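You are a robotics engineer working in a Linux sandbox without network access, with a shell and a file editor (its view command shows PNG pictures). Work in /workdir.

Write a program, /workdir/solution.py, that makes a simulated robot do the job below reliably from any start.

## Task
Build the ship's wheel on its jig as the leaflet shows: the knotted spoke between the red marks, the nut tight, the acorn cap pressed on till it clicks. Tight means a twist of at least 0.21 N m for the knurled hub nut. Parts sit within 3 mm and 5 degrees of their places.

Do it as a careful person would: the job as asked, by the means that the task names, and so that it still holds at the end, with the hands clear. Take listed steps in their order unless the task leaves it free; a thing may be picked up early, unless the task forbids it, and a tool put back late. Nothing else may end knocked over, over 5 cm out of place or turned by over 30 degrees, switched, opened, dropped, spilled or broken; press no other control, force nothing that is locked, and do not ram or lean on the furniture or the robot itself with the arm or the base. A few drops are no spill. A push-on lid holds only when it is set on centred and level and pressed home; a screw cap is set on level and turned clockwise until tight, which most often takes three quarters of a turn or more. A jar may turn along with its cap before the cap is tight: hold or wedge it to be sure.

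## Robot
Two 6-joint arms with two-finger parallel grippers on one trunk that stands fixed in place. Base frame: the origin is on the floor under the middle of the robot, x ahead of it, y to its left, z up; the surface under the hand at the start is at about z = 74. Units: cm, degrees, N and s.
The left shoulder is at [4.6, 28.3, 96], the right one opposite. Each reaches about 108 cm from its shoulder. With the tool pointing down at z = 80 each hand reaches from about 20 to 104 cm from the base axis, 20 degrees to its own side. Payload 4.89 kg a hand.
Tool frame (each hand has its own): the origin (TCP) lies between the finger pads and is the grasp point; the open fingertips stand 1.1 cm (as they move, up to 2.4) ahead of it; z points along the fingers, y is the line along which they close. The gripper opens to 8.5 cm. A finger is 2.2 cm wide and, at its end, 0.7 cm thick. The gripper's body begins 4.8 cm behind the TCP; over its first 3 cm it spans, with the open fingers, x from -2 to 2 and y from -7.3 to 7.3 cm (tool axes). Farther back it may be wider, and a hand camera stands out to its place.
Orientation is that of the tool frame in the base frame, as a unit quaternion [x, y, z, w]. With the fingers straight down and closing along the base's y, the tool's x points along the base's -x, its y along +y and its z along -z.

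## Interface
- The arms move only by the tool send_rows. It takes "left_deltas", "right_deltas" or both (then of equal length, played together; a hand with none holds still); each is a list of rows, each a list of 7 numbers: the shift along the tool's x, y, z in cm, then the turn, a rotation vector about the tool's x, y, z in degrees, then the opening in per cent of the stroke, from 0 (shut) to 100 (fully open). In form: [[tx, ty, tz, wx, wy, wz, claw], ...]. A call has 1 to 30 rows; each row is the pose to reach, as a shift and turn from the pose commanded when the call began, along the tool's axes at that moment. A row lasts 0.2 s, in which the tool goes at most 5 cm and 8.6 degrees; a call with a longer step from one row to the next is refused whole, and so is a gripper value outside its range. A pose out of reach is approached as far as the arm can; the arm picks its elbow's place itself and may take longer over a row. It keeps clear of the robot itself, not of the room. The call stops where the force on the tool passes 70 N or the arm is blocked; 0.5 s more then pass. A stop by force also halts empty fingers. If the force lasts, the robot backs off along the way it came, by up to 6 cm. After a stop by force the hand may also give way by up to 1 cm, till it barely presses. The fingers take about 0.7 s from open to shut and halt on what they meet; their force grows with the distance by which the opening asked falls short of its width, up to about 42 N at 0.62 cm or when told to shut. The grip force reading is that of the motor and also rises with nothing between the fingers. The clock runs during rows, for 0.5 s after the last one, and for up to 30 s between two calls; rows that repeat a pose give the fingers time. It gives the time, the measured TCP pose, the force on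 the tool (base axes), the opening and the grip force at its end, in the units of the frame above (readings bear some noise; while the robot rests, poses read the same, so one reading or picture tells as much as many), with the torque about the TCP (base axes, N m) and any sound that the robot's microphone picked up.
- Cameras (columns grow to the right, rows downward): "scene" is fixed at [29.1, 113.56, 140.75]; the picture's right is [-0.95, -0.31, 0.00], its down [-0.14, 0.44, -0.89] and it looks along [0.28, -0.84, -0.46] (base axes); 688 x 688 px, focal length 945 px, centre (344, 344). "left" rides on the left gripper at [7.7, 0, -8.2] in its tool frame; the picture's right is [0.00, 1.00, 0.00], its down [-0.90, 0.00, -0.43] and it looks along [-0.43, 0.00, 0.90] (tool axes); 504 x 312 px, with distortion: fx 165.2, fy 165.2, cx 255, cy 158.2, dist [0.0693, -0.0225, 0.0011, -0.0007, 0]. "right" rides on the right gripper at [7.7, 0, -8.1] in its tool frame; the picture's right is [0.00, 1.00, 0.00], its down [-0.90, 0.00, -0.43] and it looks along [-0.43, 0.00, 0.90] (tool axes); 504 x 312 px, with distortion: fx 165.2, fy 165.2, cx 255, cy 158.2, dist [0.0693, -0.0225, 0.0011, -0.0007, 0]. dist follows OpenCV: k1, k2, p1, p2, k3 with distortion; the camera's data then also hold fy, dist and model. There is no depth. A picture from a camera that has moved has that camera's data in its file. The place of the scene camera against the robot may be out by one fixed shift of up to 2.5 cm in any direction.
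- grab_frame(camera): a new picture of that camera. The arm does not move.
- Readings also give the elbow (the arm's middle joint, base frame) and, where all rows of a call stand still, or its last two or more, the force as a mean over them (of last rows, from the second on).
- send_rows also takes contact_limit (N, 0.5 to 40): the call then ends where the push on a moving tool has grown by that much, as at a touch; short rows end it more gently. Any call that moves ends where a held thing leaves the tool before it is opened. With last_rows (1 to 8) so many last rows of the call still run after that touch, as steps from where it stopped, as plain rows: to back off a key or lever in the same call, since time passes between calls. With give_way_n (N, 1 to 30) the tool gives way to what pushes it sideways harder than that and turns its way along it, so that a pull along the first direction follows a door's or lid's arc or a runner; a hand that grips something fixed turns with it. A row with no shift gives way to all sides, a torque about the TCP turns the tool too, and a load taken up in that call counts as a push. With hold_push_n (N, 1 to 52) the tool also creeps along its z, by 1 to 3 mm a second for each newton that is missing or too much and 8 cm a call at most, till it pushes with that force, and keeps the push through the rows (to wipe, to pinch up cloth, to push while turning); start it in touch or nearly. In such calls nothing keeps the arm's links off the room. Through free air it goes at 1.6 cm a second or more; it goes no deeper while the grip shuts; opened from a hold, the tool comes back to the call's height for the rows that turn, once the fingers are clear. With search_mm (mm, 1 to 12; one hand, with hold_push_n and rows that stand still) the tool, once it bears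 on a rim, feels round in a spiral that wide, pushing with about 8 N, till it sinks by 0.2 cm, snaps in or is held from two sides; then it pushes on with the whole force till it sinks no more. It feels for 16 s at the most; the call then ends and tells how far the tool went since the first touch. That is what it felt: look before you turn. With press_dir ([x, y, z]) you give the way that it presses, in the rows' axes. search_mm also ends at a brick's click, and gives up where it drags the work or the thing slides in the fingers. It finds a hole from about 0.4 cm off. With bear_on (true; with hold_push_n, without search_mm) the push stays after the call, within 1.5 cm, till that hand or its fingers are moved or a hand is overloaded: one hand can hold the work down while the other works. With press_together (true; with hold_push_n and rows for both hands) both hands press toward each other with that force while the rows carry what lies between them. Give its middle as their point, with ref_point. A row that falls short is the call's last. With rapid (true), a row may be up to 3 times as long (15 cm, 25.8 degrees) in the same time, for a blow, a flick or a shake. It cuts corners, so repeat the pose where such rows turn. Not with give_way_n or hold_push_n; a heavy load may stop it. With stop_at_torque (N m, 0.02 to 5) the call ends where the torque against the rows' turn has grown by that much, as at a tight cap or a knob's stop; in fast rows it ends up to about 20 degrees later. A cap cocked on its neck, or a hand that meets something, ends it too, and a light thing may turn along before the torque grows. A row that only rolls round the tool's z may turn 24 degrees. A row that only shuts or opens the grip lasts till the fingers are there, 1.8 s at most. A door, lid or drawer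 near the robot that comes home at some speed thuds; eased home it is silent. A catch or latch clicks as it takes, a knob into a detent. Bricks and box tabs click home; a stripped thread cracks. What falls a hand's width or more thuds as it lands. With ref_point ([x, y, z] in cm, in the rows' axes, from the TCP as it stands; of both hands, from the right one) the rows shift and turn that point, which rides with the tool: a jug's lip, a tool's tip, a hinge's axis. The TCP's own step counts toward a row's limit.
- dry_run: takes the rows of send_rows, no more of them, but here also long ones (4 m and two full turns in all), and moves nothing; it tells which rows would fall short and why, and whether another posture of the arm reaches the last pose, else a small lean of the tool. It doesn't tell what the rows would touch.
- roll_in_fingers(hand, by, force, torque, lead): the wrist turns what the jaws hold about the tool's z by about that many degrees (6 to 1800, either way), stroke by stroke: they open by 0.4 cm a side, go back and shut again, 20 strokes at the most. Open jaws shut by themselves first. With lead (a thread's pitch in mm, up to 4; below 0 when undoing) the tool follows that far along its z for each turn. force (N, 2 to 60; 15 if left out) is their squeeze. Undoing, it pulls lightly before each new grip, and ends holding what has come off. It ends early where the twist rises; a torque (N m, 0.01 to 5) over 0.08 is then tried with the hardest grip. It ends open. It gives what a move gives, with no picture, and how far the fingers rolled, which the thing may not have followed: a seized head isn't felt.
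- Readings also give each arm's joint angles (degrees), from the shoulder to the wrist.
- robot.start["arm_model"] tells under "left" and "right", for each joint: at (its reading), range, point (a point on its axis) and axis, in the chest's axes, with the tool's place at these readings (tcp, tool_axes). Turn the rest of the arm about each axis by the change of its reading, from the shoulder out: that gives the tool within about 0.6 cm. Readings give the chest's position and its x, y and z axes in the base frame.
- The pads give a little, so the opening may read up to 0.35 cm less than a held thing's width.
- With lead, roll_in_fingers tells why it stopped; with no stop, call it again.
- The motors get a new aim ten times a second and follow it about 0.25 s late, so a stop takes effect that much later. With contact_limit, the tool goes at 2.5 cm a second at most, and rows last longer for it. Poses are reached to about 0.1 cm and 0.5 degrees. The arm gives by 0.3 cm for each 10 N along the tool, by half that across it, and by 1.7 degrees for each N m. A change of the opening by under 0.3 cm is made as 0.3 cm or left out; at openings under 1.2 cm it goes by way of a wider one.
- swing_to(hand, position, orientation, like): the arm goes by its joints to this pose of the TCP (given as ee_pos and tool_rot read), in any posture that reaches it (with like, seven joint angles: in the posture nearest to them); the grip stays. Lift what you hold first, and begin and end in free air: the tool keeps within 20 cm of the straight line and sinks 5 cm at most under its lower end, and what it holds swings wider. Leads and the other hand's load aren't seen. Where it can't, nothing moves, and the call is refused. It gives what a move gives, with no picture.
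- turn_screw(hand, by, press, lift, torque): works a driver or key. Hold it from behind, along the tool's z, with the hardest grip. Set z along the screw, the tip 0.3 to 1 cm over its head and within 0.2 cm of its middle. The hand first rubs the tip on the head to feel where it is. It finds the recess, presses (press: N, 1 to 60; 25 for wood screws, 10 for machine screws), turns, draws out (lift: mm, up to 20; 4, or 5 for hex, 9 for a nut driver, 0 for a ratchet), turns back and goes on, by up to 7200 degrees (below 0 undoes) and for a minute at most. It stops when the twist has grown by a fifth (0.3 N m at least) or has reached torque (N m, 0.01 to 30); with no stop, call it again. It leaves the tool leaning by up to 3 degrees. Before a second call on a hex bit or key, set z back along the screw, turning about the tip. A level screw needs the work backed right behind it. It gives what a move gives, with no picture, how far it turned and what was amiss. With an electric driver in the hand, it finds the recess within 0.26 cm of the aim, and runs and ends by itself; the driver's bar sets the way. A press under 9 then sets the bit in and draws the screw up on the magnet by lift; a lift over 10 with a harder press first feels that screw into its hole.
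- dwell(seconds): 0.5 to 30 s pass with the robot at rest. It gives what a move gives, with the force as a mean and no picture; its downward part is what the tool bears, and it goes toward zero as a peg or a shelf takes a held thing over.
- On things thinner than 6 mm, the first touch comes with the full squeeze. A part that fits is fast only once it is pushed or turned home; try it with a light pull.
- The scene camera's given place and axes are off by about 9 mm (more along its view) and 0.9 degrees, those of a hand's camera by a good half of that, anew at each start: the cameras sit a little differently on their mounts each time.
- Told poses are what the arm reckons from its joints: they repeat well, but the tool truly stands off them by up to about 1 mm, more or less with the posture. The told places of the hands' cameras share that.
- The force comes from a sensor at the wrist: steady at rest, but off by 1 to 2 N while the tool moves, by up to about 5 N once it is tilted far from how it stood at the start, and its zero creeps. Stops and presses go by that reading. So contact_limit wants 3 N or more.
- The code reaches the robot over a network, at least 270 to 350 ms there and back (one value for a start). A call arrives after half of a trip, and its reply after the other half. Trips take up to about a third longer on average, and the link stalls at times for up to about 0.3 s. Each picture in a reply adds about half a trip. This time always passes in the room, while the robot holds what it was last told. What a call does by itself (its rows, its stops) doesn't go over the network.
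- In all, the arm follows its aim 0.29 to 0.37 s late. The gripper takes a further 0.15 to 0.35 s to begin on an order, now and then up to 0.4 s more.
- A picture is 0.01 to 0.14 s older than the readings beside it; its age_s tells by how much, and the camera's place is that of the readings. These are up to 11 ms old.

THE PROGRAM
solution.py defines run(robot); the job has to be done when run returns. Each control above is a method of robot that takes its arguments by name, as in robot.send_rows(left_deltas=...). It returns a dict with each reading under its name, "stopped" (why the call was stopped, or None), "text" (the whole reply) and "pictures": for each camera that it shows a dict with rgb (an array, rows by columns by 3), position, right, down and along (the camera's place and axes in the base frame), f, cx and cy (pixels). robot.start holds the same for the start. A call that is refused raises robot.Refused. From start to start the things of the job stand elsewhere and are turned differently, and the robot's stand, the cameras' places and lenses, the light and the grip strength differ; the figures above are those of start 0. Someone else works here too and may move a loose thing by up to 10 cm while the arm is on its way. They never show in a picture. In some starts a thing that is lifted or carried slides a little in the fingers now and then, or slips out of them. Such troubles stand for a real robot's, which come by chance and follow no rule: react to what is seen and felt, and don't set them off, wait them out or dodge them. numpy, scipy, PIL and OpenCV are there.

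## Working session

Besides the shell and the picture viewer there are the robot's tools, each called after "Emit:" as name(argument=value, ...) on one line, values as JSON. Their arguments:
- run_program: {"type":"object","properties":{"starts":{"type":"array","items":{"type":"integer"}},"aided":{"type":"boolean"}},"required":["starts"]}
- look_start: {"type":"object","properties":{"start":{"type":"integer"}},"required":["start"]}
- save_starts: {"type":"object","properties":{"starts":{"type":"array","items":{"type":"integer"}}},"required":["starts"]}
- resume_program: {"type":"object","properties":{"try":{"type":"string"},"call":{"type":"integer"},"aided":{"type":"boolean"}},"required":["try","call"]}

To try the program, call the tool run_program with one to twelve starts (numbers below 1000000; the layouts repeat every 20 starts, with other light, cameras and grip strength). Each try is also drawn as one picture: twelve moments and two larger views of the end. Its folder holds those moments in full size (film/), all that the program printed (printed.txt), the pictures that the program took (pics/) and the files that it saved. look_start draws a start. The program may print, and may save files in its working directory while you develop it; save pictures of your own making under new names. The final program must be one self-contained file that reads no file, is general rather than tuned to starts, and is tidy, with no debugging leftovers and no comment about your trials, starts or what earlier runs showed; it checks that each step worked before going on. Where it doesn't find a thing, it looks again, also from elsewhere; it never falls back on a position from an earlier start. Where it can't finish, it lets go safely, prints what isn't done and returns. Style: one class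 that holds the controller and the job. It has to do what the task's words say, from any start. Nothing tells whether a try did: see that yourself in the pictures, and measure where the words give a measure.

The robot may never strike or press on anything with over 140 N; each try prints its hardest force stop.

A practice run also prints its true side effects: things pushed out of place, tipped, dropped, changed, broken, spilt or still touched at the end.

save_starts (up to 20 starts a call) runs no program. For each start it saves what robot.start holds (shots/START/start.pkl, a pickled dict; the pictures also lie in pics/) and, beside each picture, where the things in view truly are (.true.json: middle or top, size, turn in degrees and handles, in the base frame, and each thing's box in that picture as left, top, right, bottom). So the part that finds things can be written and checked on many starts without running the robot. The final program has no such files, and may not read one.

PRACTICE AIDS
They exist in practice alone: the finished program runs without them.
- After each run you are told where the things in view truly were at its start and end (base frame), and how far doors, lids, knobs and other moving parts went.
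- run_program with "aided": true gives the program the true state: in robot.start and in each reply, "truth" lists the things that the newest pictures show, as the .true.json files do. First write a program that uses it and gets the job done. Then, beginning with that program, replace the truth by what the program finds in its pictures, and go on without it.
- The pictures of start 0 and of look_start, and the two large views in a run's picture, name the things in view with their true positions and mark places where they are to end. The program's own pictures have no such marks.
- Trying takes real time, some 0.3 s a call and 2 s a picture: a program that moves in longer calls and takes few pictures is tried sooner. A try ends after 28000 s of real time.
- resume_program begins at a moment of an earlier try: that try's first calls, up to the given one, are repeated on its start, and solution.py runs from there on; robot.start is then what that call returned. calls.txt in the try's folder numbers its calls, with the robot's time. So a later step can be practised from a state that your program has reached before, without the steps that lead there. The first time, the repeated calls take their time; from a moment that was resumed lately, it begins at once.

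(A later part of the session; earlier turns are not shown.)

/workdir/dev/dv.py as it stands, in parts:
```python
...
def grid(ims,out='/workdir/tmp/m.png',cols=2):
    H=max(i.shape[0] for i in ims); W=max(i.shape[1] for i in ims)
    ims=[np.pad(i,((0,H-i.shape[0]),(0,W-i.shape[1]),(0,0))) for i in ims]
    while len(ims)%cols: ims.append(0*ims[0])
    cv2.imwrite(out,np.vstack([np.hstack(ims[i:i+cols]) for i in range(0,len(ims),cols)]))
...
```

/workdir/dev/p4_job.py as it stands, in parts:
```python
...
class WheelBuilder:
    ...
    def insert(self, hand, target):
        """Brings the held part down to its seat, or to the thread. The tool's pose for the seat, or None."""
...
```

Emit:
run_program(starts=[7013,7014,7017,7009,7018,7000,7001,7005,7007,7011])

```text
start 7013: the program ran to its end; ended at 1045 s after 394 calls; force stops 0; side effects: none; picture: runs/041_start7013/film.png
truly, at the start (base frame, cm): knotted king spoke middle [73.0, -20.0, 76.1], turned -90.0 degrees; turned wheel spoke middle [70.8, 40.2, 76.1], turned 90.0 degrees; turned wheel spoke middle [75.7, 40.0, 76.1], turned 90.0 degrees; turned wheel spoke middle [80.6, 40.4, 76.1], turned 90.0 degrees; turned wheel spoke middle [85.5, 40.2, 76.1], turned 90.0 degrees; turned wheel spoke middle [90.4, 40.0, 76.1], turned 90.0 degrees; turned wheel spoke middle [95.3, 40.4, 76.1], turned 90.0 degrees; turned wheel spoke middle [100.2, 40.2, 76.1], turned 90.0 degrees; curved rim piece middle [98.7, -11.5, 76.3], turned 0.0 degrees; curved rim piece middle [98.7, -23.5, 76.3], turned 0.0 degrees; curved rim piece middle [92.5, -11.5, 76.3], turned 0.0 degrees; curved rim piece middle [92.5, -23.5, 76.3], turned 0.0 degrees; curved rim piece middle [86.3, -11.5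, 76.3], turned 0.0 degrees; curved rim piece middle [86.3, -23.5, 76.3], turned 0.0 degrees; curved rim piece middle [80.1, -11.5, 76.3], turned 0.0 degrees; curved rim piece middle [80.1, -23.5, 76.3], turned 0.0 degrees
truly, at the end (base frame, cm): knotted king spoke middle [95.5, 10.0, 78.3], turned 0.0 degrees; turned wheel spoke middle [85.5, 0.1, 78.3], turned -90.0 degrees; turned wheel spoke middle [78.5, 3.0, 78.3], turned -135.0 degrees; turned wheel spoke middle [92.5, 17.0, 78.3], turned 45.0 degrees; turned wheel spoke middle [78.5, 17.0, 78.3], turned 135.0 degrees; turned wheel spoke middle [75.6, 9.9, 78.3], turned 180.0 degrees; turned wheel spoke middle [85.5, 19.9, 78.3], turned 90.0 degrees; turned wheel spoke middle [92.5, 3.0, 78.3], turned -45.0 degrees; curved rim piece middle [89.5, 19.5, 78.5], turned 68.0 degrees; curved rim piece middle [95.0, 6.0, 78.5], turned -22.0 degrees; curved rim piece middle [89.4, 0.4, 78.5], turned -68.0 degrees; curved rim piece middle [76.0, 13.9, 78.5], turned 158.0 degrees; curved rim piece middle [76.0, 6.0, 78.5], turned -157.0 degrees; curved rim piece middle [81.6, 19.6, 78.5], turned 112.0 degrees; curved rim piece middle [95.0, 13.9, 78.5], turned 22.0 degrees; curved rim piece middle [81.5, 0.5, 78.5], turned -113.0 degrees
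The wheel is built: the nut is tight and the cap has clicked on.

start 7014: the program ran to its end; ended at 1262 s after 483 calls; force stops 0; side effects: none; picture: runs/041_start7014/film.png
truly, at the start (base frame, cm): knotted king spoke middle [73.0, -40.0, 76.1], turned -90.0 degrees; turned wheel spoke middle [70.8, 20.2, 76.1], turned 90.0 degrees; turned wheel spoke middle [75.7, 20.0, 76.1], turned 90.0 degrees; turned wheel spoke middle [80.6, 20.4, 76.1], turned 90.0 degrees; turned wheel spoke middle [85.7, 18.9, 76.1], turned 101.0 degrees; turned wheel spoke middle [90.4, 20.0, 76.1], turned 90.0 degrees; turned wheel spoke middle [95.3, 20.4, 76.1], turned 90.0 degrees; turned wheel spoke middle [100.2, 20.2, 76.1], turned 90.0 degrees; curved rim piece middle [98.7, -31.5, 76.3], turned 0.0 degrees; curved rim piece middle [98.7, -43.5, 76.3], turned 0.0 degrees; curved rim piece middle [92.5, -31.5, 76.3], turned 0.0 degrees; curved rim piece middle [92.5, -43.5, 76.3], turned 0.0 degrees; curved rim piece middle [86.3, -31.5, 76.3], turned 0.0 degrees; curved rim piece middle [86.3, -43.5, 76.3], turned 0.0 degrees; curved rim piece middle [80.1, -31.5, 76.3], turned 0.0 degrees; curved rim piece middle [80.1, -43.5, 76.3], turned 0.0 degrees
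truly, at the end (base frame, cm): knotted king spoke middle [95.5, -10.0, 78.3], turned 0.0 degrees; turned wheel spoke middle [85.5, -19.9, 78.3], turned -90.0 degrees; turned wheel spoke middle [92.5, -17.0, 78.3], turned -45.0 degrees; turned wheel spoke middle [92.5, -3.0, 78.3], turned 45.0 degrees; turned wheel spoke middle [78.5, -3.0, 78.3], turned 135.0 degrees; turned wheel spoke middle [75.6, -10.0, 78.3], turned -180.0 degrees; turned wheel spoke middle [85.5, -0.1, 78.3], turned 90.0 degrees; turned wheel spoke middle [78.5, -17.0, 78.3], turned -135.0 degrees; curved rim piece middle [95.0, -14.0, 78.5], turned -23.0 degrees; curved rim piece middle [95.0, -6.1, 78.5], turned 22.0 degrees; curved rim piece middle [76.0, -13.9, 78.5], turned -158.0 degrees; curved rim piece middle [89.5, -0.5, 78.5], turned 68.0 degrees; curved rim piece middle [81.6, -19.5, 78.5], turned -113.0 degrees; curved rim piece middle [81.6, -0.5, 78.5], turned 113.0 degrees; curved rim piece middle [89.5, -19.6, 78.5], turned -68.0 degrees; curved rim piece middle [76.0, -6.1, 78.5], turned 157.0 degrees
The spoke has slipped out of the fingers.
The spoke has slipped out of the fingers.
The rim piece has slipped out of the fingers.
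The wheel is built: the nut is tight and the cap has clicked on.

start 7017: the program ran to its end; ended at 1146 s after 422 calls; force stops 0; side effects: none; picture: runs/041_start7017/film.png
truly, at the start (base frame, cm): knotted king spoke middle [73.0, -35.0, 76.1], turned -90.0 degrees; turned wheel spoke middle [70.8, 25.2, 76.1], turned 90.0 degrees; turned wheel spoke middle [75.7, 25.0, 76.1], turned 90.0 degrees; turned wheel spoke middle [80.6, 25.4, 76.1], turned 90.0 degrees; turned wheel spoke middle [85.5, 25.2, 76.1], turned 90.0 degrees; turned wheel spoke middle [90.4, 25.0, 76.1], turned 90.0 degrees; turned wheel spoke middle [95.3, 25.4, 76.1], turned 90.0 degrees; turned wheel spoke middle [100.2, 25.2, 76.1], turned 90.0 degrees; curved rim piece middle [98.7, -26.5, 76.3], turned 0.0 degrees; curved rim piece middle [98.7, -38.5, 76.3], turned 0.0 degrees; curved rim piece middle [92.5, -26.5, 76.3], turned 0.0 degrees; curved rim piece middle [92.5, -38.5, 76.3], turned 0.0 degrees; curved rim piece middle [86.3, -26.5, 76.3], turned 0.0 degrees; curved rim piece middle [86.3, -38.5, 76.3], turned 0.0 degrees; curved rim piece middle [80.1, -26.5, 76.3], turned 0.0 degrees; curved rim piece middle [80.1, -38.5, 76.3], turned 0.0 degrees
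truly, at the end (base frame, cm): knotted king spoke middle [95.5, -5.0, 78.3], turned 0.0 degrees; turned wheel spoke middle [92.5, -12.0, 78.3], turned -45.0 degrees; turned wheel spoke middle [92.5, 2.0, 78.3], turned 45.0 degrees; turned wheel spoke middle [78.5, 2.0, 78.3], turned 135.0 degrees; turned wheel spoke middle [85.5, 4.9, 78.3], turned 90.0 degrees; turned wheel spoke middle [78.5, -12.0, 78.3], turned -135.0 degrees; turned wheel spoke middle [75.6, -5.0, 78.3], turned 180.0 degrees; turned wheel spoke middle [85.5, -14.9, 78.3], turned -90.0 degrees; curved rim piece middle [95.0, -9.0, 78.5], turned -23.0 degrees; curved rim piece middle [95.0, -1.0, 78.5], turned 22.0 degrees; curved rim piece middle [81.5, -14.5, 78.5], turned -113.0 degrees; curved rim piece middle [89.4, 4.5, 78.5], turned 68.0 degrees; curved rim piece middle [89.4, -14.5, 78.5], turned -68.0 degrees; curved rim piece middle [76.0, -1.1, 78.5], turned 158.0 degrees; curved rim piece middle [76.0, -8.9, 78.5], turned -158.0 degrees; curved rim piece middle [81.6, 4.5, 78.5], turned 113.0 degrees
The wheel is built: the nut is tight and the cap has clicked on.

start 7009: the program ran to its end; ended at 1002 s after 381 calls; force stops 0; side effects: none; picture: runs/041_start7009/film.png
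truly, at the start (base frame, cm): knotted king spoke middle [68.0, -20.0, 76.1], turned -90.0 degrees; turned wheel spoke middle [65.8, 40.2, 76.1], turned 90.0 degrees; turned wheel spoke middle [70.7, 40.0, 76.1], turned 90.0 degrees; turned wheel spoke middle [75.6, 40.4, 76.1], turned 90.0 degrees; turned wheel spoke middle [80.5, 40.2, 76.1], turned 90.0 degrees; turned wheel spoke middle [85.4, 40.0, 76.1], turned 90.0 degrees; turned wheel spoke middle [90.3, 40.4, 76.1], turned 90.0 degrees; turned wheel spoke middle [95.2, 40.2, 76.1], turned 90.0 degrees; curved rim piece middle [93.7, -11.5, 76.3], turned 0.0 degrees; curved rim piece middle [93.7, -23.5, 76.3], turned 0.0 degrees; curved rim piece middle [87.5, -11.5, 76.3], turned 0.0 degrees; curved rim piece middle [87.5, -23.5, 76.3], turned 0.0 degrees; curved rim piece middle [81.3, -11.5, 76.3], turned 0.0 degrees; curved rim piece middle [81.3, -23.5, 76.3], turned 0.0 degrees; curved rim piece middle [75.1, -11.5, 76.3], turned 0.0 degrees; curved rim piece middle [76.4, -23.7, 76.3], turned -3.0 degrees
truly, at the end (base frame, cm): knotted king spoke middle [90.5, 10.0, 78.3], turned 0.0 degrees; turned wheel spoke middle [73.4, 3.0, 78.3], turned -135.0 degrees; turned wheel spoke middle [80.5, 19.9, 78.3], turned 90.0 degrees; turned wheel spoke middle [87.5, 3.0, 78.3], turned -45.0 degrees; turned wheel spoke middle [80.5, 0.1, 78.3], turned -90.0 degrees; turned wheel spoke middle [70.6, 10.0, 78.3], turned 180.0 degrees; turned wheel spoke middle [73.5, 16.9, 78.3], turned 135.0 degrees; turned wheel spoke middle [87.5, 17.0, 78.3], turned 45.0 degrees; curved rim piece middle [90.0, 6.0, 78.5], turned -23.0 degrees; curved rim piece middle [76.5, 19.5, 78.5], turned 113.0 degrees;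 curved rim piece middle [84.5, 0.5, 78.5], turned -67.0 degrees; curved rim piece middle [70.9, 6.1, 78.5], turned -158.0 degrees; curved rim piece middle [84.4, 19.5, 78.5], turned 68.0 degrees; curved rim piece middle [71.0, 13.9, 78.5], turned 158.0 degrees; curved rim piece middle [90.0, 13.9, 78.5], turned 23.0 degrees; curved rim piece middle [76.5, 0.5, 78.5], turned -113.0 degrees
The wheel is built: the nut is tight and the cap has clicked on.

start 7018: the program ran to its end; ended at 981 s after 366 calls; force stops 0; side effects: none; picture: runs/041_start7018/film.png
truly, at the start (base frame, cm): knotted king spoke middle [68.0, -25.0, 76.1], turned -90.0 degrees; turned wheel spoke middle [65.8, 35.2, 76.1], turned 90.0 degrees; turned wheel spoke middle [70.7, 35.0, 76.1], turned 90.0 degrees; turned wheel spoke middle [75.6, 35.4, 76.1], turned 90.0 degrees; turned wheel spoke middle [80.5, 35.2, 76.1], turned 90.0 degrees; turned wheel spoke middle [85.4, 35.0, 76.1], turned 90.0 degrees; turned wheel spoke middle [90.3, 35.4, 76.1], turned 90.0 degrees; turned wheel spoke middle [95.2, 35.2, 76.1], turned 90.0 degrees; curved rim piece middle [93.7, -16.5, 76.3], turned 0.0 degrees; curved rim piece middle [93.7, -28.5, 76.3], turned 0.0 degrees; curved rim piece middle [87.5, -16.5, 76.3], turned 0.0 degrees; curved rim piece middle [87.5, -28.5, 76.3], turned 0.0 degrees; curved rim piece middle [81.3, -16.5, 76.3], turned 0.0 degrees; curved rim piece middle [81.3, -28.5, 76.3], turned 0.0 degrees; curved rim piece middle [75.1, -16.5, 76.3], turned 0.0 degrees; curved rim piece middle [75.1, -28.5, 76.3], turned 0.0 degrees
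truly, at the end (base frame, cm): knotted king spoke middle [90.5, 5.0, 78.3], turned 0.0 degrees; turned wheel spoke middle [87.5, 12.0, 78.3], turned 45.0 degrees; turned wheel spoke middle [73.5, -2.0, 78.3], turned -135.0 degrees; turned wheel spoke middle [80.5, -5.0, 78.3], turned -90.0 degrees; turned wheel spoke middle [73.5, 12.0, 78.3], turned 135.0 degrees; turned wheel spoke middle [80.5, 14.8, 78.3], turned 90.0 degrees; turned wheel spoke middle [70.6, 4.9, 78.3], turned -180.0 degrees; turned wheel spoke middle [87.5, -2.0, 78.3], turned -45.0 degrees; curved rim piece middle [90.0, 1.0, 78.5], turned -23.0 degrees; curved rim piece middle [76.5, -4.6, 78.5], turned -113.0 degrees; curved rim piece middle [84.5, -4.5, 78.5], turned -67.0 degrees; curved rim piece middle [71.0, 1.0, 78.5], turned -157.0 degrees; curved rim piece middle [90.0, 8.9, 78.5], turned 22.0 degrees; curved rim piece middle [70.9, 8.9, 78.5], turned 158.0 degrees; curved rim piece middle [84.5, 14.5, 78.5], turned 68.0 degrees; curved rim piece middle [76.5, 14.5, 78.5], turned 112.0 degrees
The wheel is built: the nut is tight and the cap has clicked on.

start 7000: the program ran to its end; ended at 1027 s after 374 calls; force stops 0; side effects: none; picture: runs/041_start7000/film.png
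truly, at the start (base frame, cm): knotted king spoke middle [58.0, -25.0, 76.1], turned -90.0 degrees; turned wheel spoke middle [55.8, 35.2, 76.1], turned 90.0 degrees; turned wheel spoke middle [60.7, 35.0, 76.1], turned 90.0 degrees; turned wheel spoke middle [65.6, 35.4, 76.1], turned 90.0 degrees; turned wheel spoke middle [70.5, 35.2, 76.1], turned 90.0 degrees; turned wheel spoke middle [75.4, 35.0, 76.1], turned 90.0 degrees; turned wheel spoke middle [80.3, 35.4, 76.1], turned 90.0 degrees; turned wheel spoke middle [85.2, 35.2, 76.1], turned 90.0 degrees; curved rim piece middle [83.7, -16.5, 76.3], turned 0.0 degrees; curved rim piece middle [83.7, -28.5, 76.3], turned 0.0 degrees; curved rim piece middle [77.5, -16.5, 76.3], turned 0.0 degrees; curved rim piece middle [77.5, -28.5, 76.3], turned 0.0 degrees; curved rim piece middle [71.3, -16.5, 76.3], turned 0.0 degrees; curved rim piece middle [71.3, -28.5, 76.3], turned 0.0 degrees; curved rim piece middle [65.1, -16.5, 76.3], turned 0.0 degrees; curved rim piece middle [65.1, -28.5, 76.3], turned 0.0 degrees
truly, at the end (base frame, cm): knotted king spoke middle [80.5, 4.9, 78.3], turned 0.0 degrees; turned wheel spoke middle [70.5, -5.0, 78.3], turned -90.0 degrees; turned wheel spoke middle [77.5, -2.0, 78.3], turned -45.0 degrees; turned wheel spoke middle [77.6, 12.0, 78.3], turned 45.0 degrees; turned wheel spoke middle [63.5, -2.1, 78.3], turned -135.0 degrees; turned wheel spoke middle [70.5, 14.9, 78.3], turned 90.0 degrees; turned wheel spoke middle [63.5, 12.0, 78.3], turned 135.0 degrees; turned wheel spoke middle [60.6, 5.0, 78.3], turned -180.0 degrees; curved rim piece middle [66.7, -4.6, 78.5], turned -112.0 degrees; curved rim piece middle [74.6, 14.5, 78.5], turned 67.0 degrees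; curved rim piece middle [80.0, 8.9, 78.5], turned 22.0 degrees; curved rim piece middle [61.0, 8.9, 78.5], turned 158.0 degrees; curved rim piece middle [80.1, 1.0, 78.5], turned -22.0 degrees; curved rim piece middle [61.0, 1.0, 78.5], turned -158.0 degrees; curved rim piece middle [74.4, -4.6, 78.5], turned -67.0 degrees; curved rim piece middle [66.6, 14.5, 78.5], turned 113.0 degrees
The wheel is built: the nut is tight and the cap has clicked on.

start 7001: the program ran to its end; ended at 1040 s after 407 calls; force stops 0; side effects: none; picture: runs/041_start7001/film.png
truly, at the start (base frame, cm): knotted king spoke middle [58.0, -40.0, 76.1], turned -90.0 degrees; turned wheel spoke middle [55.8, 20.2, 76.1], turned 90.0 degrees; turned wheel spoke middle [60.7, 20.0, 76.1], turned 90.0 degrees; turned wheel spoke middle [65.6, 20.4, 76.1], turned 90.0 degrees; turned wheel spoke middle [70.5, 20.2, 76.1], turned 90.0 degrees; turned wheel spoke middle [75.4, 20.0, 76.1], turned 90.0 degrees; turned wheel spoke middle [80.3, 20.4, 76.1], turned 90.0 degrees; turned wheel spoke middle [85.2, 20.2, 76.1], turned 90.0 degrees; curved rim piece middle [83.7, -31.5, 76.3], turned 0.0 degrees; curved rim piece middle [83.7, -43.5, 76.3], turned 0.0 degrees; curved rim piece middle [77.5, -31.5, 76.3], turned 0.0 degrees; curved rim piece middle [77.5, -43.5, 76.3], turned 0.0 degrees; curved rim piece middle [71.3, -31.5, 76.3], turned 0.0 degrees; curved rim piece middle [71.3, -43.5, 76.3], turned 0.0 degrees; curved rim piece middle [65.1, -31.5, 76.3], turned 0.0 degrees; curved rim piece middle [65.1, -43.5, 76.3], turned 0.0 degrees
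truly, at the end (base frame, cm): knotted king spoke middle [80.4, -10.0, 78.3], turned 0.0 degrees; turned wheel spoke middle [60.7, -10.0, 78.3], turned 180.0 degrees; turned wheel spoke middle [63.5, -3.0, 78.3], turned 135.0 degrees; turned wheel spoke middle [77.4, -17.0, 78.3], turned -45.0 degrees; turned wheel spoke middle [70.5, -19.9, 78.3], turned -90.0 degrees; turned wheel spoke middle [70.5, -0.1, 78.3], turned 90.0 degrees; turned wheel spoke middle [63.5, -17.0, 78.3], turned -135.0 degrees; turned wheel spoke middle [77.5, -3.0, 78.3], turned 45.0 degrees; curved rim piece middle [66.6, -19.5, 78.5], turned -113.0 degrees; curved rim piece middle [74.5, -0.5, 78.5], turned 67.0 degrees; curved rim piece middle [74.4, -19.5, 78.5], turned -67.0 degrees; curved rim piece middle [61.0, -6.1, 78.5], turned 158.0 degrees; curved rim piece middle [79.9, -14.0, 78.5], turned -23.0 degrees; curved rim piece middle [66.6, -0.5, 78.5], turned 113.0 degrees; curved rim piece middle [61.0, -13.9, 78.5], turned -158.0 degrees; curved rim piece middle [80.0, -6.1, 78.5], turned 22.0 degrees
The spoke has slipped out of the fingers.
The rim piece has slipped out of the fingers.
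The wheel is built: the nut is tight and the cap has clicked on.

start 7005: the program ran to its end; ended at 985 s after 378 calls; force stops 0; side effects: none; picture: runs/041_start7005/film.png
truly, at the start (base frame, cm): knotted king spoke middle [53.0, -30.0, 76.1], turned -90.0 degrees; turned wheel spoke middle [50.8, 30.2, 76.1], turned 90.0 degrees; turned wheel spoke middle [55.7, 30.0, 76.1], turned 90.0 degrees; turned wheel spoke middle [60.6, 30.4, 76.1], turned 90.0 degrees; turned wheel spoke middle [65.5, 30.2, 76.1], turned 90.0 degrees; turned wheel spoke middle [70.4, 30.0, 76.1], turned 90.0 degrees; turned wheel spoke middle [75.3, 30.4, 76.1], turned 90.0 degrees; turned wheel spoke middle [80.2, 30.2, 76.1], turned 90.0 degrees; curved rim piece middle [78.7, -21.5, 76.3], turned 0.0 degrees; curved rim piece middle [78.7, -33.5, 76.3], turned 0.0 degrees; curved rim piece middle [72.5, -21.5, 76.3], turned 0.0 degrees; curved rim piece middle [72.5, -33.5, 76.3], turned 0.0 degrees; curved rim piece middle [66.3, -21.5, 76.3], turned 0.0 degrees; curved rim piece middle [66.3, -33.5, 76.3], turned 0.0 degrees; curved rim piece middle [60.1, -21.5, 76.3], turned 0.0 degrees; curved rim piece middle [58.2, -32.1, 76.3], turned 9.0 degrees
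truly, at the end (base frame, cm): knotted king spoke middle [75.5, 0.0, 78.3], turned 0.0 degrees; turned wheel spoke middle [65.5, 9.9, 78.3], turned 90.0 degrees; turned wheel spoke middle [58.5, 7.0, 78.3], turned 135.0 degrees; turned wheel spoke middle [58.5, -7.0, 78.3], turned -135.0 degrees; turned wheel spoke middle [72.5, 7.0, 78.3], turned 45.0 degrees; turned wheel spoke middle [72.5, -7.0, 78.3], turned -45.0 degrees; turned wheel spoke middle [55.6, 0.0, 78.3], turned -180.0 degrees; turned wheel spoke middle [65.5, -9.9, 78.3], turned -90.0 degrees; curved rim piece middle [75.0, 3.9, 78.5], turned 23.0 degrees; curved rim piece middle [61.5, 9.5, 78.5], turned 112.0 degrees; curved rim piece middle [61.6, -9.5, 78.5], turned -113.0 degrees; curved rim piece middle [69.5, 9.5, 78.5], turned 67.0 degrees; curved rim piece middle [69.5, -9.5, 78.5], turned -67.0 degrees; curved rim piece middle [56.0, 3.9, 78.5], turned 158.0 degrees; curved rim piece middle [75.0, -4.0, 78.5], turned -23.0 degrees; curved rim piece middle [56.0, -4.0, 78.5], turned -158.0 degrees
The wheel is built: the nut is tight and the cap has clicked on.

start 7007: the program ran to its end; ended at 970 s after 362 calls; force stops 0; side effects: none; picture: runs/041_start7007/film.png
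truly, at the start (base frame, cm): knotted king spoke middle [63.0, -35.0, 76.1], turned -90.0 degrees; turned wheel spoke middle [60.8, 25.2, 76.1], turned 90.0 degrees; turned wheel spoke middle [65.7, 25.0, 76.1], turned 90.0 degrees; turned wheel spoke middle [70.6, 25.4, 76.1], turned 90.0 degrees; turned wheel spoke middle [75.5, 25.2, 76.1], turned 90.0 degrees; turned wheel spoke middle [80.4, 25.0, 76.1], turned 90.0 degrees; turned wheel spoke middle [85.3, 25.4, 76.1], turned 90.0 degrees; turned wheel spoke middle [90.2, 25.2, 76.1], turned 90.0 degrees; curved rim piece middle [88.7, -26.5, 76.3], turned 0.0 degrees; curved rim piece middle [88.7, -38.5, 76.3], turned 0.0 degrees; curved rim piece middle [82.5, -26.5, 76.3], turned 0.0 degrees; curved rim piece middle [82.5, -38.5, 76.3], turned 0.0 degrees; curved rim piece middle [76.3, -26.5, 76.3], turned 0.0 degrees; curved rim piece middle [76.3, -38.5, 76.3], turned 0.0 degrees; curved rim piece middle [68.2, -25.8, 76.3], turned -14.0 degrees; curved rim piece middle [70.1, -38.5, 76.3], turned 0.0 degrees
truly, at the end (base frame, cm): knotted king spoke middle [85.5, -5.0, 78.3], turned 0.0 degrees; turned wheel spoke middle [75.5, 4.9, 78.3], turned 90.0 degrees; turned wheel spoke middle [65.6, -5.0, 78.3], turned 180.0 degrees; turned wheel spoke middle [82.5, 2.0, 78.3], turned 45.0 degrees; turned wheel spoke middle [75.5, -14.9, 78.3], turned -90.0 degrees; turned wheel spoke middle [68.5, 2.0, 78.3], turned 135.0 degrees; turned wheel spoke middle [68.5, -12.0, 78.3], turned -135.0 degrees; turned wheel spoke middle [82.5, -12.0, 78.3], turned -45.0 degrees; curved rim piece middle [85.1, -8.9, 78.5], turned -22.0 degrees; curved rim piece middle [79.5, 4.5, 78.5], turned 67.0 degrees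; curved rim piece middle [66.0, -8.9, 78.5], turned -158.0 degrees; curved rim piece middle [71.6, 4.5, 78.5], turned 113.0 degrees; curved rim piece middle [71.5, -14.5, 78.5], turned -113.0 degrees; curved rim piece middle [66.1, -1.0, 78.5], turned 157.0 degrees; curved rim piece middle [79.5, -14.5, 78.5], turned -67.0 degrees; curved rim piece middle [85.1, -1.0, 78.5], turned 23.0 degrees
The wheel is built: the nut is tight and the cap has clicked on.

start 7011: the program ran to its end; ended at 992 s after 378 calls; force stops 0; side effects: none; picture: runs/041_start7011/film.png
truly, at the start (base frame, cm): knotted king spoke middle [63.0, -30.0, 76.1], turned -90.0 degrees; turned wheel spoke middle [60.8, 30.2, 76.1], turned 90.0 degrees; turned wheel spoke middle [65.7, 30.0, 76.1], turned 90.0 degrees; turned wheel spoke middle [70.6, 30.4, 76.1], turned 90.0 degrees; turned wheel spoke middle [75.5, 30.2, 76.1], turned 90.0 degrees; turned wheel spoke middle [80.4, 30.0, 76.1], turned 90.0 degrees; turned wheel spoke middle [85.3, 30.4, 76.1], turned 90.0 degrees; turned wheel spoke middle [90.2, 30.2, 76.1], turned 90.0 degrees; curved rim piece middle [88.7, -21.5, 76.3], turned 0.0 degrees; curved rim piece middle [88.7, -33.5, 76.3], turned 0.0 degrees; curved rim piece middle [82.5, -21.5, 76.3], turned 0.0 degrees; curved rim piece middle [82.5, -33.5, 76.3], turned 0.0 degrees; curved rim piece middle [76.3, -21.5, 76.3], turned 0.0 degrees; curved rim piece middle [76.3, -33.5, 76.3], turned 0.0 degrees; curved rim piece middle [70.1, -21.5, 76.3], turned 0.0 degrees; curved rim piece middle [70.1, -33.5, 76.3], turned 0.0 degrees
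truly, at the end (base frame, cm): knotted king spoke middle [85.5, -0.1, 78.3], turned 0.0 degrees; turned wheel spoke middle [68.4, -7.0, 78.3], turned -135.0 degrees; turned wheel spoke middle [75.5, -9.9, 78.3], turned -90.0 degrees; turned wheel spoke middle [82.5, -7.1, 78.3], turned -45.0 degrees; turned wheel spoke middle [82.5, 6.9, 78.3], turned 45.0 degrees; turned wheel spoke middle [75.5, 9.8, 78.3], turned 90.0 degrees; turned wheel spoke middle [68.5, 7.0, 78.3], turned 135.0 degrees; turned wheel spoke middle [65.6, 0.0, 78.3], turned 180.0 degrees; curved rim piece middle [71.5, -9.5, 78.5], turned -113.0 degrees; curved rim piece middle [71.5, 9.5, 78.5], turned 112.0 degrees; curved rim piece middle [85.0, -4.0, 78.5], turned -23.0 degrees; curved rim piece middle [79.5, 9.5, 78.5], turned 67.0 degrees; curved rim piece middle [79.5, -9.6, 78.5], turned -68.0 degrees; curved rim piece middle [66.0, 3.9, 78.5], turned 158.0 degrees; curved rim piece middle [85.0, 3.9, 78.5], turned 23.0 degrees; curved rim piece middle [66.0, -4.0, 78.5], turned -158.0 degrees
The wheel is built: the nut is tight and the cap has clicked on.
```

```bash
cd /workdir/dev; cat ends.py; python3 ends.py '041_*'; ls ../runs/041_start7013; grep -n "roll_in" ../runs/041_start70*/calls.txt | cut -c1-330
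```

```text
import glob,cv2,numpy as np,os,sys
from dv import grid
ims=[]
for d in sorted(glob.glob('/workdir/runs/'+sys.argv[1])):
    im=cv2.imread(sorted(glob.glob(d+'/film/*.png'))[-1]); H,W=im.shape[:2]
    f=cv2.imread(d+'/film.png')[600:,120:520].astype(int); m=(f[...,0]>200)&(f[...,2]>200)&(f[...,1]<80); ys,xs=np.nonzero(m)
    s=H/400; cy,cx=int((ys.min()+ys.max())/2*s),int((xs.min()+xs.max())/2*s+(W-H)/2)
    c=cv2.resize(im[max(cy-60,0):cy+50,max(cx-90,0):cx+90],None,fx=2.2,fy=2.2,interpolation=cv2.INTER_CUBIC); cv2.putText(c,d[-4:],(3,18),0,.7,(0,255,0),2); ims.append(c)
grid(ims,cols=4)
calls.txt
film
film.png
pics
printed.txt
solution.py
../runs/041_start7000/calls.txt:344:344 860.1 s roll_in_fingers
../runs/041_start7000/calls.txt:345:345 927.1 s roll_in_fingers
../runs/041_start7000/calls.txt:346:346 966.0 s roll_in_fingers
../runs/041_start7001/calls.txt:376:376 874.5 s roll_in_fingers
../runs/041_start7001/calls.txt:377:377 940.2 s roll_in_fingers
../runs/041_start7001/calls.txt:378:378 978.9 s roll_in_fingers
../runs/041_start7005/calls.txt:351:351 828.8 s roll_in_fingers
../runs/041_start7005/calls.txt:352:352 894.6 s roll_in_fingers
../runs/041_start7005/calls.txt:353:353 933.9 s roll_in_fingers
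../runs/041_start7007/calls.txt:333:333 806.0 s roll_in_fingers
../runs/041_start7007/calls.txt:334:334 873.6 s roll_in_fingers
../runs/041_start7007/calls.txt:335:335 911.4 s roll_in_fingers
../runs/041_start7009/calls.txt:354:354 839.2 s roll_in_fingers
../runs/041_start7009/calls.txt:355:355 899.1 s roll_in_fingers
../runs/041_start7009/calls.txt:356:356 949.7 s roll_in_fingers
../runs/041_start7011/calls.txt:349:349 824.3 s roll_in_fingers
../runs/041_start7011/calls.txt:350:350 892.5 s roll_in_fingers
../runs/041_start7011/calls.txt:351:351 931.5 s roll_in_fingers
../runs/041_start7013/calls.txt:367:367 886.2 s roll_in_fingers
../runs/041_start7013/calls.txt:368:368 953.7 s roll_in_fingers
../runs/041_start7013/calls.txt:369:369 992.0 s roll_in_fingers
../runs/041_start7014/calls.txt:440:440 1041.4 s roll_in_fingers
../runs/041_start7014/calls.txt:441:441 1107.6 s roll_in_fingers
../runs/041_start7014/calls.txt:442:442 1146.5 s roll_in_fingers
../runs/041_start7017/calls.txt:378:378 917.5 s roll_in_fingers
../runs/041_start7017/calls.txt:379:379 987.0 s roll_in_fingers
../runs/041_start7017/calls.txt:380:380 1027.1 s roll_in_fingers
../runs/041_start7018/calls.txt:337:337 813.0 s roll_in_fingers
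../runs/041_start7018/calls.txt:338:338 881.8 s roll_in_fingers
../runs/041_start7018/calls.txt:339:339 921.6 s roll_in_fingers
```

View /workdir/tmp/m.png

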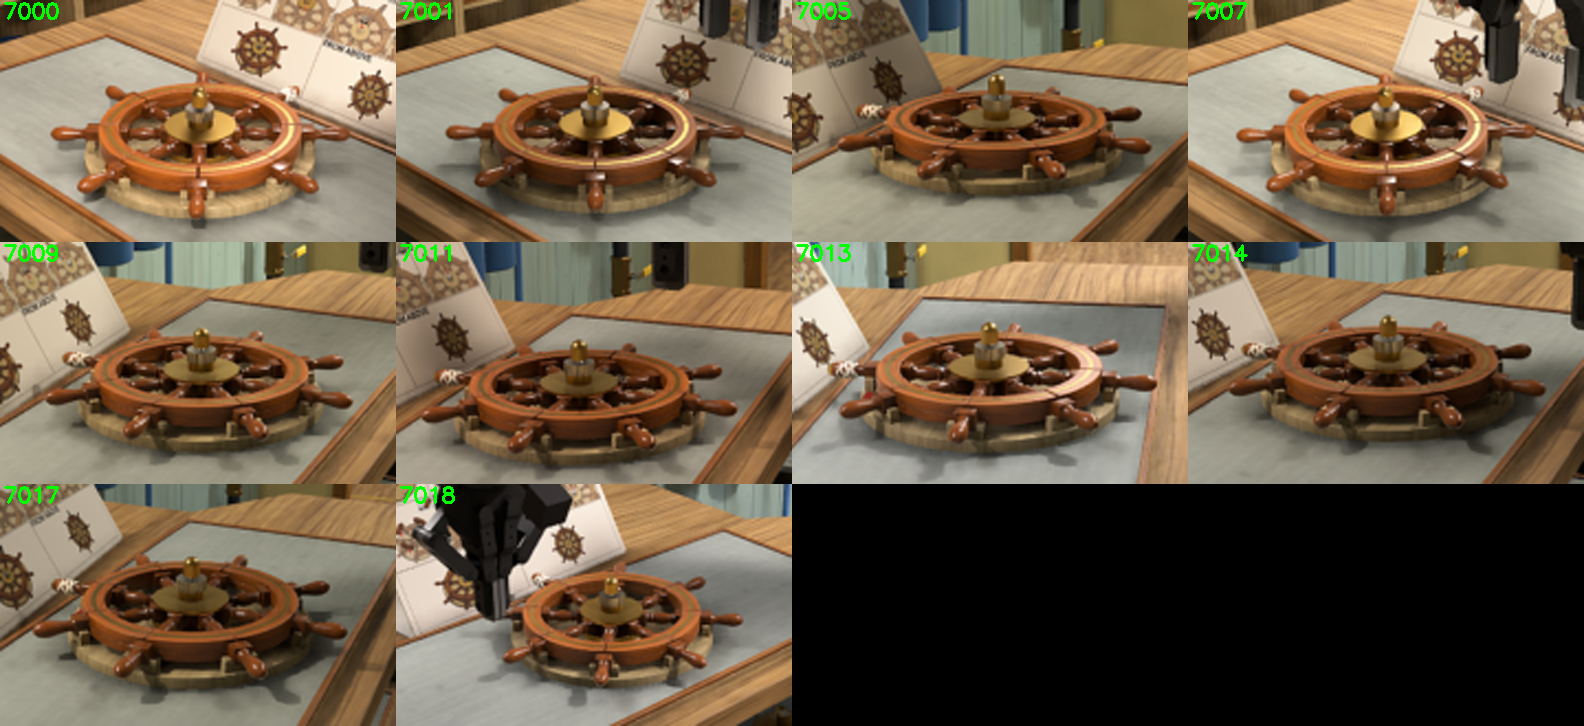

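```bash
cd /workdir/runs; for s in 7017 7014; do echo == $s; tail -46 041_start$s/calls.txt | awk '{printf "%s:%s ", $1, substr($4,1,5)}'; echo; done; cat 041_start7001/printed.txt; ls 041_start7017/pics | grep png | tail -14; ls 041_start7014/pics | grep png | tail -14
cat > /tmp/c.py <<'E'
import glob,cv2,sys
sys.path.insert(0,'/workdir/dev')
from dv import grid
ims=[]
for s in (7017,7014):
    for f in sorted(glob.glob(f'/workdir/runs/041_start{s}/pics/*.png'))[-9:]:
        im=cv2.imread(f); cv2.putText(im,f'{s} '+f.split('/')[-1],(3,18),0,.6,(0,255,0),2); ims.append(im)
grid(ims,cols=3)
E
cd /workdir/dev; python3 /tmp/c.py
```

```text
== 7017
377:send_ 378:roll_ 379:roll_ 380:roll_ 381:send_ 382:send_ 383:grab_ 384:send_ 385:send_ 386:send_ 387:grab_ 388:send_ 389:send_ 390:send_ 391:send_ 392:send_ 393:grab_ 394:send_ 395:send_ 396:send_ 397:grab_ 398:send_ 399:send_ 400:send_ 401:send_ 402:grab_ 403:send_ 404:send_ 405:send_ 406:send_ 407:send_ 408:grab_ 409:send_ 410:grab_ 411:send_ 412:send_ 413:send_ 414:send_ 415:send_ 416:send_ 417:send_ 418:send_ 419:send_ 420:send_ 421:send_ 422:send_ 
== 7014
438:send_ 439:send_ 440:roll_ 441:roll_ 442:roll_ 443:send_ 444:send_ 445:grab_ 446:send_ 447:send_ 448:send_ 449:grab_ 450:send_ 451:send_ 452:send_ 453:send_ 454:send_ 455:grab_ 456:send_ 457:send_ 458:send_ 459:grab_ 460:send_ 461:send_ 462:send_ 463:send_ 464:grab_ 465:send_ 466:send_ 467:send_ 468:send_ 469:send_ 470:grab_ 471:send_ 472:grab_ 473:send_ 474:send_ 475:send_ 476:send_ 477:send_ 478:send_ 479:send_ 480:send_ 481:send_ 482:send_ 483:send_ 
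The spoke has slipped out of the fingers.
The rim piece has slipped out of the fingers.
The wheel is built: the nut is tight and the cap has clicked on.
403_right.png
409_right.png
411_right.png
418_right.png
420_right.png
426_right.png
428_right.png
438_right.png
443_left.png
449_left.png
453_left.png
458_right.png
464_right.png
466_right.png
463_right.png
469_right.png
471_right.png
478_right.png
480_right.png
486_right.png
488_right.png
498_right.png
503_left.png
509_left.png
513_left.png
518_right.png
524_right.png
526_right.png
```

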